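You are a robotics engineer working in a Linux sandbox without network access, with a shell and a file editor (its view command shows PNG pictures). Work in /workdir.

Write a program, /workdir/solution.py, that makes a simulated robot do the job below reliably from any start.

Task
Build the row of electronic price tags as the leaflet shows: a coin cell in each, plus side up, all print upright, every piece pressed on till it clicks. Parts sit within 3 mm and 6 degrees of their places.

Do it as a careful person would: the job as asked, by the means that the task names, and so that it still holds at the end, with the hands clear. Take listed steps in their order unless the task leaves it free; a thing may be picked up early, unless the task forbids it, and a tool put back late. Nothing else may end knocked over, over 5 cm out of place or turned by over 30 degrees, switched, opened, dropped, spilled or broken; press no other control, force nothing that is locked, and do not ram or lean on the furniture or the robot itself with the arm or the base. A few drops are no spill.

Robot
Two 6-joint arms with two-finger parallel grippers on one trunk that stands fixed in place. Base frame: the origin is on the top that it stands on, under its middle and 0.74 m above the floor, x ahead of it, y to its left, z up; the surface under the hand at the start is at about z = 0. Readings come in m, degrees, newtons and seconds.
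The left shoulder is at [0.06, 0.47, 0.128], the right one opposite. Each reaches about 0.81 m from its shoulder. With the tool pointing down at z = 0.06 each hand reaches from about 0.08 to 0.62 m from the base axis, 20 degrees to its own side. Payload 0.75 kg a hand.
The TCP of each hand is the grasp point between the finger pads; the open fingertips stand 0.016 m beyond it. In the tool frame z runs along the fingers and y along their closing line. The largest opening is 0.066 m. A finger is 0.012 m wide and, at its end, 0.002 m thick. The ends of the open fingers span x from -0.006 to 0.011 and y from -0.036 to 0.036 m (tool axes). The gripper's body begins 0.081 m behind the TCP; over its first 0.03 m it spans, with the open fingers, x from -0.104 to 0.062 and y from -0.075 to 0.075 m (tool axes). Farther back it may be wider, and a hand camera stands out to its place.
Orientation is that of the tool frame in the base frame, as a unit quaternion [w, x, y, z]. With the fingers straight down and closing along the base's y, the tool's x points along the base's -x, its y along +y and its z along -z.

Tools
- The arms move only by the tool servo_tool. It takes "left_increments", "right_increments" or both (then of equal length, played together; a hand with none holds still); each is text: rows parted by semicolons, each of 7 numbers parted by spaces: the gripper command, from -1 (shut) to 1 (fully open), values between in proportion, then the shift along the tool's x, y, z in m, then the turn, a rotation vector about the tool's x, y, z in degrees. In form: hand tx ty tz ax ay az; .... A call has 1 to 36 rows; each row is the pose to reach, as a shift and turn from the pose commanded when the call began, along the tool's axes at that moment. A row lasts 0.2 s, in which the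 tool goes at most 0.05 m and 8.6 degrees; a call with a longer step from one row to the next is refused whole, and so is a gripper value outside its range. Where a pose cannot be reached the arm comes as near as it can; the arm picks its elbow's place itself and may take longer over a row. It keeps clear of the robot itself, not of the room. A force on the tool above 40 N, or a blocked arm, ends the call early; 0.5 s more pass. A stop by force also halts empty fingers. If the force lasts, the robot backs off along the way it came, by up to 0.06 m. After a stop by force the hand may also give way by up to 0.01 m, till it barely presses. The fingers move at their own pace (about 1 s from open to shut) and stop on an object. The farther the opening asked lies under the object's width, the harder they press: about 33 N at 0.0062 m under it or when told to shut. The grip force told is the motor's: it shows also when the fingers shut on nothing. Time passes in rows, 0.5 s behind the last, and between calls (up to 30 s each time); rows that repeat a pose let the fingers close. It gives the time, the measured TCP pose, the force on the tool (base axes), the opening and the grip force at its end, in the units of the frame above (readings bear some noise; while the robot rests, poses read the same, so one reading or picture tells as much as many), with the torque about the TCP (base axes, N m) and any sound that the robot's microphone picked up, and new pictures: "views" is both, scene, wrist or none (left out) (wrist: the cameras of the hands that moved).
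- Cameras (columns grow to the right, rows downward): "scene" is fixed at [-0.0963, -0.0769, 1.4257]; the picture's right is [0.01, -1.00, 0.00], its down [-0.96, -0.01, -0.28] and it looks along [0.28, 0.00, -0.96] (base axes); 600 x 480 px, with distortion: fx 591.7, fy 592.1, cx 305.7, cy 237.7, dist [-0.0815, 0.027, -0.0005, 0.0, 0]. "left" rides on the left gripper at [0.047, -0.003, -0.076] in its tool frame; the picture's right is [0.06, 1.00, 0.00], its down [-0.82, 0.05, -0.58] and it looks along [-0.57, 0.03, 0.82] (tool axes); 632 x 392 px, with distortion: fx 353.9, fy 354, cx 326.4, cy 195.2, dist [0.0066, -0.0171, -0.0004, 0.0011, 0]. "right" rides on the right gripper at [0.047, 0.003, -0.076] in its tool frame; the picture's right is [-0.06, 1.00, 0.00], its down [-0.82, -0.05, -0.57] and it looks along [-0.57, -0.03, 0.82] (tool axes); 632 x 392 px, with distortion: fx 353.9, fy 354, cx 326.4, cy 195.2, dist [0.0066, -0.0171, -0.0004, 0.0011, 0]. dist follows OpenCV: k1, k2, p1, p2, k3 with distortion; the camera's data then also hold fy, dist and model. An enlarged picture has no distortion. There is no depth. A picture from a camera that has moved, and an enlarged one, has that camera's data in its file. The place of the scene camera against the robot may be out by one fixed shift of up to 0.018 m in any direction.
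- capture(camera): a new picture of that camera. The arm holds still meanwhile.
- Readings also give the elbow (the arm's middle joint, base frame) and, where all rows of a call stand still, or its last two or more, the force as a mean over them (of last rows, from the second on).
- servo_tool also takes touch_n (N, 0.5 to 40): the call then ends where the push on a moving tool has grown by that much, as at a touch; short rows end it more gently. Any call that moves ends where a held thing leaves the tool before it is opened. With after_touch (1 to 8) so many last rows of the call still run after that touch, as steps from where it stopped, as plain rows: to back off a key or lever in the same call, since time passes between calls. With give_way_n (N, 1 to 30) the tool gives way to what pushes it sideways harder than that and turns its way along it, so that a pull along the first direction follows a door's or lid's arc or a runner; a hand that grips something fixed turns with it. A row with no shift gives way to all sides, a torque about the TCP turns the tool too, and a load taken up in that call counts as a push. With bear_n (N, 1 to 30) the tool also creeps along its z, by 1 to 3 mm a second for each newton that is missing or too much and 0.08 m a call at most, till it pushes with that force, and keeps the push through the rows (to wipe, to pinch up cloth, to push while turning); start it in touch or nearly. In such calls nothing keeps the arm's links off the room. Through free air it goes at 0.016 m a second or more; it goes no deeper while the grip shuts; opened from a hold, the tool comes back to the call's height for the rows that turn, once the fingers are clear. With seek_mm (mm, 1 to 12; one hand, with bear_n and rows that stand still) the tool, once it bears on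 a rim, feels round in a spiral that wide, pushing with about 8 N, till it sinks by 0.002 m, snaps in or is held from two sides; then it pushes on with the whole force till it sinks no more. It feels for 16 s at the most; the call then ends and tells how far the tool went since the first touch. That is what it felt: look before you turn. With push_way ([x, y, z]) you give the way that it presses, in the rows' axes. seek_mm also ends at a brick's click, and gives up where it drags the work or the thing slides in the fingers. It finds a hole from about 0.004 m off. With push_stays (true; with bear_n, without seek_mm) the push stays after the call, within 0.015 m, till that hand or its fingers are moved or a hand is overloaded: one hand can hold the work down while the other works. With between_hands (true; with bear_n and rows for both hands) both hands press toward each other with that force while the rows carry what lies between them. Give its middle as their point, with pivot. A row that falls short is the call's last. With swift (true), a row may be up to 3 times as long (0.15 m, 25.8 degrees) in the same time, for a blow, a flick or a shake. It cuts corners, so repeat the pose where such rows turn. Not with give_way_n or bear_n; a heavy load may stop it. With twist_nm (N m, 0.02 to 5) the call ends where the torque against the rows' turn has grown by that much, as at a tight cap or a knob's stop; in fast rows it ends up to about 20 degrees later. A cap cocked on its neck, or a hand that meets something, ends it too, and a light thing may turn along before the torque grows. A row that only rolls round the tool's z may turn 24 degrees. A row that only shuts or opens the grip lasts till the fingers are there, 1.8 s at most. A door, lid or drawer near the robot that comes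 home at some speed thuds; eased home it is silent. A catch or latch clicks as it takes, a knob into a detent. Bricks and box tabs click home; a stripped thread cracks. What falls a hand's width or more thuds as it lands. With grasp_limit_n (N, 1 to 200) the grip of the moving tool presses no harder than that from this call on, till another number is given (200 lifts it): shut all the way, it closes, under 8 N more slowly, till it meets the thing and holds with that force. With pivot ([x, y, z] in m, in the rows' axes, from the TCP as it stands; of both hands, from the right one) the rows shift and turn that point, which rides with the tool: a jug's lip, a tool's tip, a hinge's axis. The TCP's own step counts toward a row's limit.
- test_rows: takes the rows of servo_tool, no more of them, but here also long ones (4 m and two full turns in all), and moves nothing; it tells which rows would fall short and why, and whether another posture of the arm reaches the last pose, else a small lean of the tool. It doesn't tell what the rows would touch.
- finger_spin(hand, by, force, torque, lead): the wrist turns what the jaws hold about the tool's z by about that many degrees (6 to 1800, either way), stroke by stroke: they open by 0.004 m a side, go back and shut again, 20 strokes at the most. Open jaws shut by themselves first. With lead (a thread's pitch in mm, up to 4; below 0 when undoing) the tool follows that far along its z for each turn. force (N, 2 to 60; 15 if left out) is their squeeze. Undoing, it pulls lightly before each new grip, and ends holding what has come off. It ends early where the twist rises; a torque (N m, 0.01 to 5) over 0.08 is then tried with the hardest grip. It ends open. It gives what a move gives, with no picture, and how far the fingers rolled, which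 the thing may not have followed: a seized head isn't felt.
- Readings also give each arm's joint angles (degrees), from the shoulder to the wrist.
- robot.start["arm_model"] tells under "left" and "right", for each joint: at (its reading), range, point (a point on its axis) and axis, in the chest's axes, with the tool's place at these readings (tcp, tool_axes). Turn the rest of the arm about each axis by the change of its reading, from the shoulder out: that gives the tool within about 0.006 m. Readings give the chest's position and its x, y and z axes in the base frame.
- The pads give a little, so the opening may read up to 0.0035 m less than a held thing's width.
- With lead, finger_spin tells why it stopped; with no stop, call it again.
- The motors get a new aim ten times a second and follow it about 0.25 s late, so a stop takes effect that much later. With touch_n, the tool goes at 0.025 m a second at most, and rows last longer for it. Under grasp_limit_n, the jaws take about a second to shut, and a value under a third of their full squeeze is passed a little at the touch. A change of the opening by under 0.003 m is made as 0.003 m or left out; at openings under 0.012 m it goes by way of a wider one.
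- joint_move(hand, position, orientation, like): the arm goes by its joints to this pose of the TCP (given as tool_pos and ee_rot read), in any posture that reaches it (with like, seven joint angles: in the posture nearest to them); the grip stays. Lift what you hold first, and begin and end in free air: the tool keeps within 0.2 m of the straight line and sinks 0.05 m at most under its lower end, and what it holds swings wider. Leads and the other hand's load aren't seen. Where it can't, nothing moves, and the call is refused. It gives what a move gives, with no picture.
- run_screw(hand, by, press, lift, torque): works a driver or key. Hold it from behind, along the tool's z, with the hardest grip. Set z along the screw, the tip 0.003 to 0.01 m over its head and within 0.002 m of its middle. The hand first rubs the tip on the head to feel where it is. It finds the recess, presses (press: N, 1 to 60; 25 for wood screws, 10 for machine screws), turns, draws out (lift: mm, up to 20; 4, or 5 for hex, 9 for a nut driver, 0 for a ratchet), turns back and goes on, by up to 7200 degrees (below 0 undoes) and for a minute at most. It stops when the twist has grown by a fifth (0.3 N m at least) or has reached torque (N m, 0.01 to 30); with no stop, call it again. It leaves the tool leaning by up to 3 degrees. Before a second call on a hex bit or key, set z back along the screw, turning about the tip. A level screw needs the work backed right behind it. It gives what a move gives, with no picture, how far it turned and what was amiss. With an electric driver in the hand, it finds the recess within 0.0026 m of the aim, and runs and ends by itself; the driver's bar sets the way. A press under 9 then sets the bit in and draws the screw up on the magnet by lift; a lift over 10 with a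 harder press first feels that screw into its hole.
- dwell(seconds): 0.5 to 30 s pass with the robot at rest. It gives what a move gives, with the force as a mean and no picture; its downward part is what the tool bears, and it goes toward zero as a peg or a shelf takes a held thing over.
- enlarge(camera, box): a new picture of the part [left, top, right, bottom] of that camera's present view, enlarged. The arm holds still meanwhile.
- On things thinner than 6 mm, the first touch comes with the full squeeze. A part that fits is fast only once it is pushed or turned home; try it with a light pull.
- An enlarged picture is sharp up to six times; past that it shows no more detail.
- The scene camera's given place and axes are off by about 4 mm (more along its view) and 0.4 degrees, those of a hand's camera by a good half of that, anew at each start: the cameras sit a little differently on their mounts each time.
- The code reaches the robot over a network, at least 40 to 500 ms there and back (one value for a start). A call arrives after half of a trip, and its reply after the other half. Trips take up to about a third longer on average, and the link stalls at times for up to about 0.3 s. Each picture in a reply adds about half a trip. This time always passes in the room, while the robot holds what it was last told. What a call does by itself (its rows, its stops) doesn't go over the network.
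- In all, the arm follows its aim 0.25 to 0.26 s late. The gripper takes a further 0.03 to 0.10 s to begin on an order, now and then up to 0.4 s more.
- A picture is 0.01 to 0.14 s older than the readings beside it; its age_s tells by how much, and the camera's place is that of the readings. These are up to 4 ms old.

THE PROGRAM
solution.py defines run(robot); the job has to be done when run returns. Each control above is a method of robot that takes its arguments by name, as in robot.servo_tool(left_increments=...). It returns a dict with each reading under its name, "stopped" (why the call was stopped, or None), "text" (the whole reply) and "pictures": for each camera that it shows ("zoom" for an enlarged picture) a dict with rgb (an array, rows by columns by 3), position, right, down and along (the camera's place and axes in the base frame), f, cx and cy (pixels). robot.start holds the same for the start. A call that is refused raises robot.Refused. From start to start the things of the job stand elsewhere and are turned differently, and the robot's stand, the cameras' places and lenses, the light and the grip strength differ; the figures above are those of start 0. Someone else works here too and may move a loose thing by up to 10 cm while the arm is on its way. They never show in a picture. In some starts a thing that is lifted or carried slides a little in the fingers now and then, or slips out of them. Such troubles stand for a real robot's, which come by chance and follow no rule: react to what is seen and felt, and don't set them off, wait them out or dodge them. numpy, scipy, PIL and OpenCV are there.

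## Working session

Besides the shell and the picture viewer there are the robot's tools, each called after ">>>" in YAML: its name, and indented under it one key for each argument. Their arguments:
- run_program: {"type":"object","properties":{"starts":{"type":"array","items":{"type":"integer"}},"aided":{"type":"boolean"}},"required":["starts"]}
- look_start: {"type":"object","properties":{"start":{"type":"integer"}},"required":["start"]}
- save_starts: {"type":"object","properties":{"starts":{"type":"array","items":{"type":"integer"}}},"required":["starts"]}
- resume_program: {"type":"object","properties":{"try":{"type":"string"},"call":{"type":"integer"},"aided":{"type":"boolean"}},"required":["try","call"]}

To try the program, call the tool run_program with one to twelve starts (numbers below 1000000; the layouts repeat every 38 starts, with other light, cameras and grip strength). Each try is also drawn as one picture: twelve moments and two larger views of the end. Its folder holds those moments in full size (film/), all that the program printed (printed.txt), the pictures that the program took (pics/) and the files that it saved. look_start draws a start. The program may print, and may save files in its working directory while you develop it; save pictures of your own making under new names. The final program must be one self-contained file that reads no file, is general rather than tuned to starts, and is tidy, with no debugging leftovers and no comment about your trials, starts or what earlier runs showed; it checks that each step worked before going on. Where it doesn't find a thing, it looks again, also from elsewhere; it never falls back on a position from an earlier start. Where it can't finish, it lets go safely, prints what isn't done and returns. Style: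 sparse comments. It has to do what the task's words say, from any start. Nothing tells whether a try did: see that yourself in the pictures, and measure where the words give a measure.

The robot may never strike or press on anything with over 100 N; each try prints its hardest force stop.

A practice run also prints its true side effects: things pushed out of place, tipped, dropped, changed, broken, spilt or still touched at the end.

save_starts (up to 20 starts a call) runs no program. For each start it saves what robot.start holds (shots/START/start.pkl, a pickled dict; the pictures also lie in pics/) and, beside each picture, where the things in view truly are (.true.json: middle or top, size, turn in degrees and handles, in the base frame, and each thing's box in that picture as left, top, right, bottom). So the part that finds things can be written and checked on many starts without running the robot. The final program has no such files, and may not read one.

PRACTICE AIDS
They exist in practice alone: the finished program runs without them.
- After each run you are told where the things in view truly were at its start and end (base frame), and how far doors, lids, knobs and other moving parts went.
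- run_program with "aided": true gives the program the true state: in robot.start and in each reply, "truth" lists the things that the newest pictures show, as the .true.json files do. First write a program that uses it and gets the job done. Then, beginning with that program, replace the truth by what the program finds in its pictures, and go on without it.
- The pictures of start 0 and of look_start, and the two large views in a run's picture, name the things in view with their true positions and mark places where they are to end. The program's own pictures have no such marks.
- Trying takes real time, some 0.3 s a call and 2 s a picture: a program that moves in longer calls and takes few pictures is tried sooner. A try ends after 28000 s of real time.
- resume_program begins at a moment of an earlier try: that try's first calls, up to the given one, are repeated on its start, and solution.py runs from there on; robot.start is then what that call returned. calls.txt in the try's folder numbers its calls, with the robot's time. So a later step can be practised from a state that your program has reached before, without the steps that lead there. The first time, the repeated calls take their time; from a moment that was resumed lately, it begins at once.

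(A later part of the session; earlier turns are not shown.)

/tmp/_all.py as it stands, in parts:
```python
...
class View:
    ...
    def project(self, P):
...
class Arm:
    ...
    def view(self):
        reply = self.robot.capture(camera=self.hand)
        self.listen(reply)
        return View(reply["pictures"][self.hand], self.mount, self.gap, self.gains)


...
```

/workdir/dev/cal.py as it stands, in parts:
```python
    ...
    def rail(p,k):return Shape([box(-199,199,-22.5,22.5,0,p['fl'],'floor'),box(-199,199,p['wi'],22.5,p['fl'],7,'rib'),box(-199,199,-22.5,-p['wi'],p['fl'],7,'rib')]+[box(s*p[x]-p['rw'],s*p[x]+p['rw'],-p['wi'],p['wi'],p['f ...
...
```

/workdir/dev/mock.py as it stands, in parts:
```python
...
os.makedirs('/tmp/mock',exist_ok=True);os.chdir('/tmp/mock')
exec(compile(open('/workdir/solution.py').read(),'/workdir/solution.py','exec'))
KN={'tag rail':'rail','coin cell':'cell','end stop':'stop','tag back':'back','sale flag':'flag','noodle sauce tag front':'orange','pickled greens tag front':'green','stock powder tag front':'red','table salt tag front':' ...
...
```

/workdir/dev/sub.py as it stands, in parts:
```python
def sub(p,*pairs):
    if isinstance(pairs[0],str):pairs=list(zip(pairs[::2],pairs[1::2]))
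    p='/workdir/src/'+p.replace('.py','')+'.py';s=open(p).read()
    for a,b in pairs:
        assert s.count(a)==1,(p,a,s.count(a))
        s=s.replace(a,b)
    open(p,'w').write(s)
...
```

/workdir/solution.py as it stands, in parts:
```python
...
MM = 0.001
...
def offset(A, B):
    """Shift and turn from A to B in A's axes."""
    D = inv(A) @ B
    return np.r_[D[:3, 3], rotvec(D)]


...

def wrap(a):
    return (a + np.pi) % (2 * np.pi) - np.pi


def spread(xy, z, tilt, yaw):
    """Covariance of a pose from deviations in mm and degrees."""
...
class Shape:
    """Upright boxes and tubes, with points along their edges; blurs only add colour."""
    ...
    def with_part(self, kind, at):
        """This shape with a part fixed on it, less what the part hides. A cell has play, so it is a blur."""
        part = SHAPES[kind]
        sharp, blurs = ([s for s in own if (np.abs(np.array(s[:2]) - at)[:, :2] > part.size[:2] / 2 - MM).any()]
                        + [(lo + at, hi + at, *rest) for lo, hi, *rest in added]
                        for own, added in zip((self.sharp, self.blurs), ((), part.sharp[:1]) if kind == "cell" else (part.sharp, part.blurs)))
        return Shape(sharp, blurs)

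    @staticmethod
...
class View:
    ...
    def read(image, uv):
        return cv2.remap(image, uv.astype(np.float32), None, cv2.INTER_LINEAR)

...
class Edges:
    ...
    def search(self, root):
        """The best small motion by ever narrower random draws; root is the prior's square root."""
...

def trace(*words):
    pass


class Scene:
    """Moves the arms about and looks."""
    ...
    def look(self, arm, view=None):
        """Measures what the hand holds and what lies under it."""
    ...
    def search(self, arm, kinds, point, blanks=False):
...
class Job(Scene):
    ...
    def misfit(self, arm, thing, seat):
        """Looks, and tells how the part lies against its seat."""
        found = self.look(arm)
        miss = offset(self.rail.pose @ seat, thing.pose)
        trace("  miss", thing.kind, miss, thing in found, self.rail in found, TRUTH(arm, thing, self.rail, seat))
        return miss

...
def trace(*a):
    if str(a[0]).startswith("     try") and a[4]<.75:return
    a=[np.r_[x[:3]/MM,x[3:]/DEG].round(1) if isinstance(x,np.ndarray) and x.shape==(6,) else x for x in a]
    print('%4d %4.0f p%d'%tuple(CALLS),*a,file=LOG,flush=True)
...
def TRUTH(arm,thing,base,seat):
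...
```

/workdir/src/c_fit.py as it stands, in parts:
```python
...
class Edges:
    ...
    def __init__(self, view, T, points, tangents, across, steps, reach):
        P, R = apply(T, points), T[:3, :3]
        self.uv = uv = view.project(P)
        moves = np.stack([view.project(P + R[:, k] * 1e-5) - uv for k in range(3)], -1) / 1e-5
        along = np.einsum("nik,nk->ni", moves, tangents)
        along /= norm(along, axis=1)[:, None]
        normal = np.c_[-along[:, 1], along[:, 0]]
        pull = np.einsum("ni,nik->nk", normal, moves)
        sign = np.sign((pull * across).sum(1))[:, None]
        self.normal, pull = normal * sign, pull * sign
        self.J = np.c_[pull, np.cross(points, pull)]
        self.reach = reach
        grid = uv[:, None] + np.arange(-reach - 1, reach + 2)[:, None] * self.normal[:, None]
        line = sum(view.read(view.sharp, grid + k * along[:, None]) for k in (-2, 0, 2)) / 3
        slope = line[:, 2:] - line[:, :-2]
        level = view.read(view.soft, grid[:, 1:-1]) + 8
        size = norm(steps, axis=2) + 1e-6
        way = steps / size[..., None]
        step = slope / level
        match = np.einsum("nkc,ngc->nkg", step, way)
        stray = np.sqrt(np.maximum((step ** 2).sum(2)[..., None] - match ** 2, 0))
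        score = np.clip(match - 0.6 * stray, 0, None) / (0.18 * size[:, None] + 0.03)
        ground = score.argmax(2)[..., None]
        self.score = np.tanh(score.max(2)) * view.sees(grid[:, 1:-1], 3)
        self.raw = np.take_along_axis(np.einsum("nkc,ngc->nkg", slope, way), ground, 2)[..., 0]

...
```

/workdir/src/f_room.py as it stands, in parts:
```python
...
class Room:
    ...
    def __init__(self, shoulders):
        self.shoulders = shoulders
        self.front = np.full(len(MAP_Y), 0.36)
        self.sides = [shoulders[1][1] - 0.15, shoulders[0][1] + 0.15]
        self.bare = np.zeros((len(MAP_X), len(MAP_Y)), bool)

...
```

```bash
cd /workdir; sed -n 330,640p src/i_job.py; cat dev/log.py dev/rec.py
```

```text
        self.forget(self.rail)
        raise Mishap("the rail wasn't where it had been seen")

    def inspect(self, arm, place, above):
        """Looks at a seat from beside the pose above it. A cell's must be empty; a front's must have its cell in place."""
        is_front = place[0] in FRONTS
        holder = ("cell", place[1] + RING_X * is_front, RAIL_FLOOR + CELL_SEAT)
        back = min(0, apply(inv(above) @ self.rail.pose, seat_of(holder)[:3, 3])[0] - 0.012) * is_front
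        sides = [raised(above, up) @ pose((back, side * y, 0)) for y, up in ((0.043, 0), (0.055, 0.012)) for side in (1, -1)]
        sides.sort(key=lambda T: 10 * T[2, 3] - self.room.ease(arm, T))
        shifts = []
        for T in sides[:1] + [T for T in sides[1:] if self.room.ease(arm, T) > -2]:
            self.travel(arm, T)
            view = arm.view()
            if self.rail not in self.look(arm, view):
                continue
            if not is_front and place != holder:
                return
            shift = cell_shift(view, inv(arm.pose) @ self.rail.pose @ seat_of(holder))
            shifts.append(shift)
            trace("CHECK", shift if shift is None else (shift / MM).round(1))
            if is_front == (shift is not None) and (shift is None or norm(shift) < 1.8 * MM):
                return
        if not shifts:
            self.lose_rail()
        if self.doubted.count(holder) < 1 + 3 * any(shift is not None for shift in shifts):
            self.doubted.append(holder)
            self.todo[:0] = [[holder]] * is_front
            self.stray_cell = True
            raise Mishap("a cell has moved in its tag" if is_front else "a tag isn't empty")

    def lower(self, arm, place, seat):
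        """Sets the held part down, each time where its seat most likely is; True once it is in."""
        thing, presses, guess = arm.held, 0, SeatGuess(arm.held.kind)
        drops_in, aim, drift = thing.kind == "cell", np.zeros(2), np.zeros(2)
        self.target = self.rail.pose @ seat @ inv(thing.T)

        def goal(height):
            T = self.rail.pose @ seat @ flat(*aim - drift, height) @ inv(thing.T)
            if norm(offset(self.target, T)[3:]) > (25 if drops_in else 15) * DEG:
                raise Mishap("the part sits askew in the fingers")
            return T

        self.inspect(arm, place, goal(0.04))
        arm.straight(goal(0.025))
        self.look(arm)
        for attempt in range(12):
            arm.straight(goal(guess.rim + 0.004), step=0.005)
            trace("hover", (aim / MM).round(1), (drift / MM).round(1))
            miss = self.misfit(arm, thing, seat)
            if presses and lowest_tip(arm, thing.T)[2] < guess.rim + 0.3 * MM:
                raise Mishap("the fingers have slid down the part")
            if norm(miss[:2] - aim + drift) + abs(miss[5]) * thing.shape.size[0] / 2 * (not drops_in) < 2.5 * MM or attempt % 3 == 2:
                arm.touching = True
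                arm.straight(goal(0), step=0.002)
                arm.push(arm.q, -4 * EZ)
                self.belief.loosen(self.rail.index, spread(1.0, 0.1, 0.1, 0.15))
                miss = self.misfit(arm, thing, seat)
                if drops_in:  # the fingertips land on the holder's rim before the cell is right in
                    guess.mouth = np.clip(guess.rim - lowest_tip(arm, thing.T)[2], 0, 1.5 * MM)
                chance = guess.rests_at(miss)
                drift += 0.55 * np.clip(miss[:2] - aim, -2 * MM, 2 * MM)
                trace("down", attempt, round(chance, 2))
                centred = norm(miss[:2]) < (0.3 + 0.15 * attempt) * MM
                if drops_in and miss[2] < guess.rim + MM and (centred or chance > 0.6 - 0.04 * attempt):
                    return True
                if not drops_in and arm.clicks <= 0 and chance > 0.3 - 0.02 * attempt:
                    presses += 1
                    self.press(arm, 30 if presses < 3 else 38)
                    guess.refused()
                    if arm.clicks <= 0 and thing.kind in FRONTS:
                        self.rise(arm, goal(0.016))
                        self.inspect(arm, place, goal(0.04))
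                if arm.clicks > 0 or presses == 5:
                    break
                aim = guess.best()
            self.rise(arm, goal(0.016))
        return arm.clicks > 0

    def insert(self, arm, place, seat):
        thing = arm.held
        try:
            home = self.lower(arm, place, seat)
        except Mishap:
            home = arm.clicks > 0
            if not home:
                raise
        if not home:
            self.stray_cell = thing.kind == "cell"
            raise Mishap(f"a {thing.kind} part didn't go home")
        thing.hand_over(None, spread(1, 1, 4, 5))
        arm.held = None
        if thing.kind != "cell":
            self.forget(thing)
            self.enter(place)
        self.release(arm)
        if thing.kind == "cell":
            self.follow_up(arm, thing)
        trace("PUT", thing.kind, TRUTH(arm, thing, self.rail, seat))

    def wipe_cell(self, arm, seat, shift, force):
        """Draws a cell off its holder's rim under the shut fingertips."""
        way, turned = -shift / norm(shift), arm.pose[:3, :3]
        above, start, end, clear = (pose(apply(self.rail.pose @ seat, (*at, height)), turned) @ pose(-TIP) for at, height in (
            (shift, 0.02), (shift, 0.004), (way * MM, 0.004), ((0, 0), 0.03)))
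        arm.set_gap(0)
        arm.straight(above, step=0.005)
        arm.touching = True
        arm.straight(start, step=0.003)
        arm.push(arm.joints_for(end), self.rail.pose[:3, :3] @ (*way * force, -force))
        arm.push(arm.q, 0 * EZ)
        self.rise(arm, clear)

    def settle_cell(self, arm):
        """Gets a cell that lies in an open tag under the hand into its holder; False if none shows."""
        moves = [0.02, -0.04]
        for attempt in range(12):
            arm.set_gap(OPEN)
            view = arm.view()
            places = self.todo[0] if self.rail in self.look(arm, view) else []
            holders = [(place, inv(arm.pose) @ self.rail.pose @ seat_of(place)) for place in places if place[0] == "cell"]
            shifts = [(place, cell_shift(view, G)) for place, G in holders if norm(G[:2, 3]) < 0.07]
            place, shift = next((found for found in shifts if found[1] is not None), (None, None))
            trace("SIGN", place and (shift / MM).round(1))
            if place is None and moves:
                arm.straight(raised(arm.pose, 0.008) @ pose(EY * moves.pop(0)))
                continue
            if not places:
                self.stray_cell = True
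                self.lose_rail()
            if place is None:
                return False
            for twin in self.loose(["cell"]):
                if twin.near(apply(self.rail.pose @ seat_of(place), (*shift, 0)), 0.008):
                    self.forget(twin)
            if norm(shift) < min(1.3 + 0.05 * attempt, 1.7) * MM:
                self.enter(place)
                return True
            self.wipe_cell(arm, seat_of(place), shift, min(3.2 + 0.5 * attempt, 6))
        self.stray_cell = True
        raise Mishap("a cell won't lie right in its holder")

    def follow_up(self, arm, thing):
        """Looks where a part that has left the hand lies."""
        if thing.kind == "cell" and self.rail.near(thing.pose[:3, 3], 0.01):
            self.forget(thing)
            if self.settle_cell(arm):
                return
            self.things.append(thing)
        if thing not in self.look(arm):
            self.lose(arm, thing)

    def search_tags(self):
        """Looks into the open tags for a stray cell; True if one is in its holder now."""
        self.stray_cell = False
        for place in self.todo[0]:
            _, arm, G = max(self.puts("cell", seat_of(place)), key=first)
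            self.approach(arm, self.rail.pose @ seat_of(place) @ G, OPEN)
            if self.settle_cell(arm):
                return True
        return False

    def search_again(self, kinds):
        """Looks once more, with either hand, where such parts were lost; True if one shows."""
        known = len(self.loose(kinds))
        for lost, arm in product(self.lost[::-1], self.arms):
            if lost.kind in kinds and arm not in lost.seekers and norm((lost.pose[:3, 3] - arm.link.shoulder)[:2]) < 0.65:
                lost.seekers.append(arm)
                self.use(arm)
                self.search(arm, kinds, lost.pose[:3, 3] * (1, 1, 0), blanks=sum(other.face_down for other in self.lost) < 5)
                if len(self.loose(kinds)) > known:
                    return True
        return False

    def uncover(self, kinds):
        """Shifts a loose part that a lost one may lean on or lie under; False if there is none."""
        pairs = [(norm((thing.pose - lost.pose)[:2, 3]), thing) for thing in self.loose(PARTS) for lost in self.lost
                 if lost.kind in kinds and thing.kind != "cell" and not thing.shifts]
        distance, thing = min(pairs, key=first, default=(np.inf, None))
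        if distance > 0.11:
            return False
        trace("UNCOVER", thing.kind)
        thing.shifts += 1
        point, picks = thing.pose[:3, 3], self.picks(thing, rough=True)
        score, arm, G, spot = self.relay(thing, picks, picks)
        if score > -6:
            self.pick(arm, thing, G)
            self.put_down(arm, spot)
            self.search(arm, kinds, point)
        return True

    def enter(self, place):
        """From now on the part counts as a piece of the rail."""
        trace("SEATED", place[0])
        self.seated.append((place[0], seat_of(place)[:3, 3]))
        self.rail.shape = self.rail.shape.with_part(*self.seated[-1])
        self.todo[0].remove(place)

    def recover(self):
        """Takes the arm off what it met and empties its hand."""
        arm, thing, slipped = self.active, self.active.held, self.active.slipped
        if slipped:
            arm.held = None
            thing.hand_over(None, spread(2, 2, 4, 4))
        if arm.touching and not arm.astray:
            self.rise(arm, raised(arm.pose, 0.02))
        self.use(arm)
        if slipped:
            arm.set_gap(OPEN)
            self.follow_up(arm, thing)
        elif thing:
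            holding = [(0, arm, inv(thing.T))]
            self.put_down(arm, self.relay(thing, holding, holding)[3])

    # ---- the order of work

    def plans(self):
        """(score, arm, grasp, part, place, seat) for each way to take a part to an open place in one go."""
        for place in self.todo[0]:
            kind = place[0]
            wanted = sum(other[0] == kind for other in self.todo[0])
            for seat in [seat_of(place), seat_of(place) @ HALF_TURN][:1 + (kind == "stop")]:
                puts = self.puts(kind, seat)
                for thing in sorted(self.loose([kind]), key=lambda thing: -thing.merit)[:wanted]:
                    for pick, (score, arm, G) in zip(self.picks(thing), puts):
                        yield pick[0] + score, arm, G, thing, place, seat

    def advance(self):
        """Brings the easiest part to its place or nearer to it; looks again if none is known."""
        plans, kind = list(self.plans()), self.todo[0][0][0]
        if (self.stray_cell or not plans) and kind == "cell" and self.rail in self.things and self.search_tags():
            return
        if not plans and (self.search_again(family(kind)) or self.uncover(family(kind))):
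            return
        if not plans or self.rail not in self.things:
            if self.surveys == MAX_SURVEYS:
                raise GiveUp("a part or the rail can't be found")
            return self.survey(family(kind) if self.surveys else [kind for kind in PARTS if kind != "cell"])
        score, arm, G, thing, place, seat = max(plans, key=lambda plan: plan[0] + 0.3 * (plan[1] is self.active))
        spot, onward = None, self.puts(thing.kind, seat)
        if thing.face_down:
            ways = [(self.ease(arm, thing.pose @ G) - self.hindrance(thing, G), arm, G) for arm in self.arms for G in slanting_grasps()]
            (score, arm, G), onward = max(ways, key=first), [(0, arm, ways[0][2]) for arm in self.arms]
        trace("PLAN", thing.kind, thing.pose[:3, 3].round(3), seat[0, 3], arm.hand, round(score, 2), "FACE DOWN" * thing.face_down)
        if score < -2:
            picks = self.picks(thing, rough=True)
            if max(picks, key=first)[0] < -2:
                drag = max(self.drags(thing), key=first)
                trace("DRAG", round(drag[0], 2), drag[1].hand, round(180 - tilt_of(drag[2]) / DEG), drag[3].round(3))
                if drag[0] > max(-6, max(picks, key=first)[0] - 0.5):
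                    return self.drag(drag[1], thing, *drag[2:])
            shift = self.relay(thing, picks, onward)
            trace("RELAY", round(shift[0], 2), shift[1] and shift[1].hand, shift[1] and shift[3][:3, 3])
            if shift[0] > score + 0.5 + 0.7 * thing.shifts:
                score, arm, G, spot = shift
                thing.shifts += 1
        if score < -8:
            self.forget(thing)
            raise Mishap(f"a {thing.kind} part is out of reach")
        self.pick(arm, thing, G)
        if spot is not None:
            self.put_down(arm, spot)
        elif thing.face_down:
            self.tip_over(arm)
        else:
            self.insert(arm, place, seat)

    def build(self):
        self.use(self.arms[1])
        self.use(self.arms[0])
        setbacks = 0
        for _ in range(120):
            try:
                self.recover()
                self.todo = [step for step in self.todo if step]
                if not self.todo:
                    return
                self.advance()
            except (Mishap, self.robot.Refused) as mishap:
                trace("MISHAP", mishap)
                setbacks += 1
                self.failed += [] if self.target is None else [self.target]
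                if setbacks == MAX_SETBACKS:
                    raise GiveUp(f"too many steps failed; the last: {mishap}")
        raise GiveUp("the work doesn't get on")

    def withdraw(self):
        """Leaves the hand empty and clear of the work."""
        for _ in range(3):
            try:
                self.recover()
                return self.rest(self.active)
            except (Mishap, self.robot.Refused) as mishap:
                print("Couldn't withdraw:", mishap)


def run(robot):
    job = Job(robot)
    try:
        job.build()
    except (GiveUp, Mishap, robot.Refused) as reason:
        print(f"Stopped: {reason}. Not fitted:", ", ".join(kind for step in job.todo for kind, _, _ in step))
    job.withdraw()


KIND={'tag rail':'rail','coin cell':'cell','end stop':'stop','tag back':'back','sale flag':'flag','noodle sauce tag front':'orange','pickled greens tag front':'green','stock powder tag front':'red','table salt tag front':'black','cell stand':'stand'}
def trueT(t): return flat(t['centre'][0],t['centre'][1],t['foot_top_z'][0],t['yaw']*DEG)
np.set_printoptions(suppress=True,linewidth=200)
LOG=open('log.txt','w');CALLS=[0,0,0];LAST=[]
def trace(*a):
    if str(a[0]).startswith("     try") and a[4]<.75:return
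    a=[np.r_[x[:3]/MM,x[3:]/DEG].round(1) if isinstance(x,np.ndarray) and x.shape==(6,) else x for x in a]
    print('%4d %4.0f p%d'%tuple(CALLS),*a,file=LOG,flush=True)
def _near(tr,t):
    c=[x for x in tr if KIND.get(x['name'])==t.kind]
    return min(c,key=lambda x:norm(np.array(x['centre'])-t.pose[:3,3])) if c else None
def TRUTH(arm,thing,base,seat):
    tr=LAST;a,b=_near(tr,thing),_near(tr,base)
    if not(a and b):return ''
    B=trueT(b)
    if abs(wrap(yaw_of(B)-yaw_of(base.pose)))>2:B=B@HALF_TURN
    d=apply(inv(B@seat),[*a['centre'][:2],a['foot_top_z'][0]])/MM
    return 'true %.1f %.1f %.0f yaw %.0f tilt %d'%(*d,wrap((a['yaw']*DEG-yaw_of(B@seat))*2)/2/DEG,a['tilt'])


import pickle as _pk
class _Rec:
    def __init__(s,robot):
        s._r=robot;s.start=robot.start;s.Refused=robot.Refused;s._n=0;s._f=None;s._put('start',{},robot.start)
    def _put(s,name,k,r):
        r=dict(r);CALLS[0]+=name!='start';CALLS[1]=r.get('time_s',CALLS[1])
        if r.get('pictures'):
            CALLS[2]+=name!='start'
            r['pictures']={c:{**p,'rgb':cv2.imencode('.jpg',p['rgb'],[cv2.IMWRITE_JPEG_QUALITY,97,cv2.IMWRITE_JPEG_SAMPLING_FACTOR,cv2.IMWRITE_JPEG_SAMPLING_FACTOR_444])[1]} for c,p in r['pictures'].items()}
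        s.note(name,k,r)
        if 'truth' in r:LAST[:]=r['truth']
        odd=[l for l in r.get('text','').splitlines() if not l.startswith(('left_','right_','chest','time','left joints','right joints','truth','stops so far'))]
        if name!='start' and(odd or r.get('stopped')) and(name!='capture' or 'heard' in r['text']):trace('!!',name,r.get('stopped'),' / '.join(odd)[:400])
    def note(s,name,k,r=None):
        if s._f is None or s._f.tell()>30e6:
            s._f=open('rec%02d.pkl'%s._n,'wb');s._n+=1
        _pk.dump((name,k,r),s._f);s._f.flush()
    def __getattr__(s,name):
        def f(**k):
            r=getattr(s._r,name)(**k);s._put(name,k,r);return r
        return f
_view=Arm.view
def _v(a):
    v=_view(a);NOTE('state',dict(hand=a.hand,pose=a.pose,mount=a.mount,gap=a.gap,things=[(m.kind,m.pose,m.carrier is a,False,id(m)) for m in a.belief.members if isinstance(m,Thing)]));return v
Arm.view=_v
_run=run
def run(robot):
    global NOTE
    r=_Rec(robot);NOTE=r.note
    _run(r)
```

```bash
cd /workdir; cat > dev/final.py <<'EOF'
"""Builds the tidy solution.py from src/."""
import ast, glob, re, sys
text = "".join(open(f).read() for f in sorted(glob.glob("/workdir/src/[a-z]_*.py")))
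for gone in ('def trace(*words):\n    pass\n\n\n', 'def wrap(a):\n    return (a + np.pi) % (2 * np.pi) - np.pi\n\n\n'):
    assert text.count(gone) == 1, gone
    text = text.replace(gone, "")
text = "".join(l for l in text.splitlines(True) if not re.match(r"\s*trace\(", l))
old = '''        found = self.look(arm)
        miss = offset(self.rail.pose @ seat, thing.pose)
        return miss
'''
assert text.count(old) == 1
text = text.replace(old, '''        self.look(arm)
        return offset(self.rail.pose @ seat, thing.pose)
''')
assert not re.search(r"trace|TRUTH|truth|open\(", text)
tree = ast.parse(text)
loads = {n.id for n in ast.walk(tree) if isinstance(n, ast.Name) and isinstance(n.ctx, ast.Load)}
attrs = {n.attr for n in ast.walk(tree) if isinstance(n, ast.Attribute) and isinstance(n.ctx, ast.Load)}
for n in ast.walk(tree):
    if isinstance(n, (ast.FunctionDef, ast.ClassDef)) and n.name not in loads | attrs | {"run", "__init__"}:
        print("unused def", n.name)
    if isinstance(n, ast.Attribute) and isinstance(n.ctx, ast.Store) and n.attr not in attrs:
        print("unused attr", n.attr, n.lineno)
    if isinstance(n, ast.FunctionDef):
        names = [m for m in ast.walk(n) if isinstance(m, ast.Name)]
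        used = {m.id for m in names if isinstance(m.ctx, ast.Load)}
        for name in ({m.id for m in names if isinstance(m.ctx, ast.Store)} | {a.arg for a in n.args.args}) - used - {"_", "self"}:
            print("unused local", n.name, name)
for n in tree.body:
    if isinstance(n, ast.Assign):
        for m in ast.walk(n):
            if isinstance(m, ast.Name) and isinstance(m.ctx, ast.Store) and m.id not in loads:
                print("unused global", m.id)
out = sys.argv[1] if len(sys.argv) > 1 else "/workdir/solution.py"
open(out, "w").write(text)
print(out, len(text.splitlines()), "lines; longest", max(map(len, text.splitlines())))
EOF
python3 dev/final.py && python3 -m py_compile solution.py; (python3 -m pyflakes solution.py 2>&1 | head); awk 'length>140' solution.py | wc -l; grep -n "#" solution.py | cut -c1-160
```

```text
unused local discs score
unused local map_out score
unused attr uv 326
unused attr shoulders 835
/workdir/solution.py 1901 lines; longest 146
python3.13: No module named pyflakes
4
16:# ---------------------------------------------------------------- poses
102:# ---------------------------------------------------------------- shapes of the parts
103:# Part frame: origin under the middle, x to the row's right, y to the print's top. Sizes in mm.
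113:SHINES = (55, 190)  # steel mirrors the room: its colour is a negative share of either of these
231:# ---------------------------------------------------------------- fitting shapes to a picture
234:# One finger's outline in the tool frame, y counted from its pad.
410:        # The errors along one long edge don't average out.
430:    if kind == "cell":  # only the plus sign stands out from what the steel mirrors
484:    # The sign lies off the cell's middle, toward any one of its four arms.
489:# ---------------------------------------------------------------- what is known of the things and the arms
594:# ---------------------------------------------------------------- the arms
597:PAD_END = 0.0015  # the pads touch this much sooner than the nominal fingertips
807:# ---------------------------------------------------------------- keeping clear of the room
812:# Balls round the gripper: centre in the tool frame, and radius.
816:# The same for the robot's own guard, which keeps the gripper off the arm's base.
895:# ---------------------------------------------------------------- finding things on the table
1060:# ---------------------------------------------------------------- keeping track of the things
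1064:# Tool poses that show one arm's side of the table: bearing, reach, height, lean, roll.
1108:        # The fingers hide the ends of a short part, whose rounded edges then tell little of depth and tilt.
1120:        # Along the rail and on a cell's blank side, like edges follow closely, and one is easily taken for the next.
1175:        # An empty holder looks much like a cell.
1291:# ---------------------------------------------------------------- the job
1293:# Per kind, in mm: the fingertips' height over the part's bottom; the part's height over its seat
1294:# when it rests in the seat's mouth and when it rests on the rim; the seat's play.
1297:# The leaflet's steps: each part's kind, and its seat along and above the rail in mm.
1390:    # ---- planning
1394:        # Over the rail, the camera sees more of it when it faces the rail's middle.
1462:    # ---- handling
1544:            # The joints' friction is foreseeable only on a way that leads down for some length.
1666:                if drops_in:  # the fingertips land on the holder's rim before the cell is right in
1817:    # ---- the order of work
```

```bash
cd /workdir/dev; grep -n "\.uv\b\|\.shoulders" *.py | grep -v "^_e" | head; cat > _e.py <<'EOF'
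from sub import sub
sub('c_fit', "self.uv = uv = view.project(P)", "uv = view.project(P)")
sub('f_room', "        self.shoulders = shoulders\n", "")
EOF
cat sub.py
```

```text
cal.py:45:            a=v.read(v.sharp,np.stack([e.uv+2*e.normal,e.uv-2*e.normal],1)).sum(2);dark=(a[:,1]-a[:,0])/(a.sum(1)+1)
lib.py:16:        for uv,ok in zip(f.edges.uv,f.edges.found):
def sub(p,*pairs):
    if isinstance(pairs[0],str):pairs=list(zip(pairs[::2],pairs[1::2]))
    p='/workdir/src/'+p.replace('.py','')+'.py';s=open(p).read()
    for a,b in pairs:
        assert s.count(a)==1,(p,a,s.count(a))
        s=s.replace(a,b)
    open(p,'w').write(s)
def cut(p,a,b,new):
    p='/workdir/src/'+p.replace('.py','')+'.py';s=open(p).read();i=s.index(a);j=s.index(b,i) if b else len(s)
    open(p,'w').write(s[:i]+new+s[j:])
```

```bash
cd /workdir; cat dev/sm.py; ls runs | tail -5; ls runs/036_start118 | head -20; du -sh runs; df -h /workdir | tail -1
```

```text
"""compact digest of run logs: sm.py RUN_NUMBER|DIR..."""
import sys,re,glob,os
for a in sys.argv[1:]:
  for d in sorted(glob.glob('/workdir/runs/%03d_*'%int(a))) if a.isdigit() else ['/workdir/runs/'+a]:
    out=[];dn=0;pu=0;pk=0;felt=[]
    for l in open(d+'/log.txt'):
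        w=l.split();n=w[0];t=' '.join(w[3:])
        if t.startswith('PLAN'):dn=pu=pk=0;n0=n
        elif t.startswith('pick miss'):pk+=1
        elif t.startswith('down'):dn+=1
        elif t.startswith('push'):pu+=1
        elif t.startswith('FELT'):felt.append(w[4][0]+w[5][0]+w[6])
        elif t.startswith("PUT") and w[4]=="cell":out.append("(%s)"%" ".join(w[-7:]).replace("yaw","y").replace("tilt","t"))
        elif t.startswith('SEATED'):out.append('%s:%s %d/%d/%d'%(n,w[4][:2],pk,dn,pu))
        elif t.startswith('RELAY'):out.append('R')
        elif t.startswith(('MISHAP','LOSE')) or t.startswith('located') and int(n)>40:out.append('\n  %s %s'%(n,t.replace('MISHAP ','M ').replace("a part wasn't where it had been seen",'notthere')[:60]))
        elif t.startswith('!!') and ('stopped' in t or re.search('heard: (?!snap)',t) or 'reach' in t):out.append('\n  %s %s'%(n,re.sub(r'servo_tool |stopped in |the force on the tool passed its limit','',t)[:60]))
    print(os.path.basename(d),n,'calls:',' '.join(out))
    if os.environ.get('F'):print('  felt',*felt)
036_start132
036_start133
036_start134
036_start135
036_start136
calls.txt
film
film.png
log.txt
pics
printed.txt
rec00.pkl
solution.py
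11G	runs
/dev/vda        252G   13G   69G  16% /
```

```bash
cd /workdir/dev; cat > _e.py <<'EOF'
from sub import sub
sub('f_room', "        self.shoulders = shoulders\n", "")
sub('i_job', "except (Mishap, self.robot.Refused) as mishap:\n                trace", "except (Mishap, self.robot.Refused, np.linalg.LinAlgError) as mishap:\n                trace")
sub('b_models', '''        sharp, blurs = ([s for s in own if (np.abs(np.array(s[:2]) - at)[:, :2] > part.size[:2] / 2 - MM).any()]
                        + [(lo + at, hi + at, *rest) for lo, hi, *rest in added]
                        for own, added in zip((self.sharp, self.blurs), ((), part.sharp[:1]) if kind == "cell" else (part.sharp, part.blurs)))
        return Shape(sharp, blurs)
''', '''        pieces = ((), part.sharp[:1]) if kind == "cell" else (part.sharp, part.blurs)
        return Shape(*([s for s in own if (np.abs(np.array(s[:2]) - at)[:, :2] > part.size[:2] / 2 - MM).any()]
                       + [(lo + at, hi + at, *rest) for lo, hi, *rest in added]
                       for own, added in zip((self.sharp, self.blurs), pieces)))
''')
EOF
python3 _e.py; python3 - <<'EOF'
s=open('/workdir/dev/final.py').read()
s=s.replace('assert not re.search(r"trace', '''for old, new in (("self.uv = uv =", "uv ="), ("for score, _, T in [] if", "for _, _, T in [] if")):
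    assert text.count(old) == 1, old
    text = text.replace(old, new)
assert not re.search(r"trace''')
open('/workdir/dev/final.py','w').write(s)
EOF
cd ..; python3 dev/final.py; awk 'length>135 {print FILENAME": "FNR": "$0}' solution.py
```

```text
unused local discs score
/workdir/solution.py 1900 lines; longest 146
solution.py: 211:     "stand": Shape([box(-100, 100, -20, 20, 0, STAND_PLATE, "stand")] + [tube(x, 0, 8.5, STAND_PLATE, STAND_TOP, "post") for x in CELL_X]),
solution.py: 297:     index = np.flatnonzero(view.sees(view.project(P)) & (far < 0.55) & (length > 0.3) & (RNG.random(len(P)) < length * 0.16 / far + 0.15))
solution.py: 422:     return view.read(view.sharp, uv[None])[0], colours, view.sees(uv) & (height > 0) & (norm(P, axis=1) < (0.0105 if kind == "cell" else 1))
solution.py: 1005:     turns = np.array([rz(a) @ ry(tilt * DEG) for tilt, n in ((0, 1), (28, 10), (44, 14), (60, 16)) for a in np.arange(n) * 2 * np.pi / n])
solution.py: 1043:         alike, kind, fit = max(((likeness(view, k, fit.T), k, fit) for k in family(kind) for fit in fits), key=lambda c: c[0] + c[2].quality)
solution.py: 1184:             surprise, thing = min(((self.belief.surprise(*self.news(arm, twin, fit)), twin) for twin in twins), key=first, default=(np.inf, None))
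solution.py: 1216:                 T = pose(arm.link.shoulder * (1, 1, 0) + R @ (reach, 0, height), R @ ry(np.pi - lean * DEG) @ rz(-arm.side * roll * DEG))
solution.py: 1457:                 there, onward = (max(((score + self.ease(arm, spot @ G), arm, G) for score, arm, G in ways), key=first) for ways in (picks, puts))
solution.py: 1579:         places = arm.link.shoulder * (1, 1, 0) + grid(np.arange(0.06, 0.28, 0.03), -arm.side * np.arange(-0.06, 0.46, 0.03)).reshape(-1, 3)
solution.py: 1843:             ways = [(self.ease(arm, thing.pose @ G) - self.hindrance(thing, G), arm, G) for arm in self.arms for G in slanting_grasps()]
```

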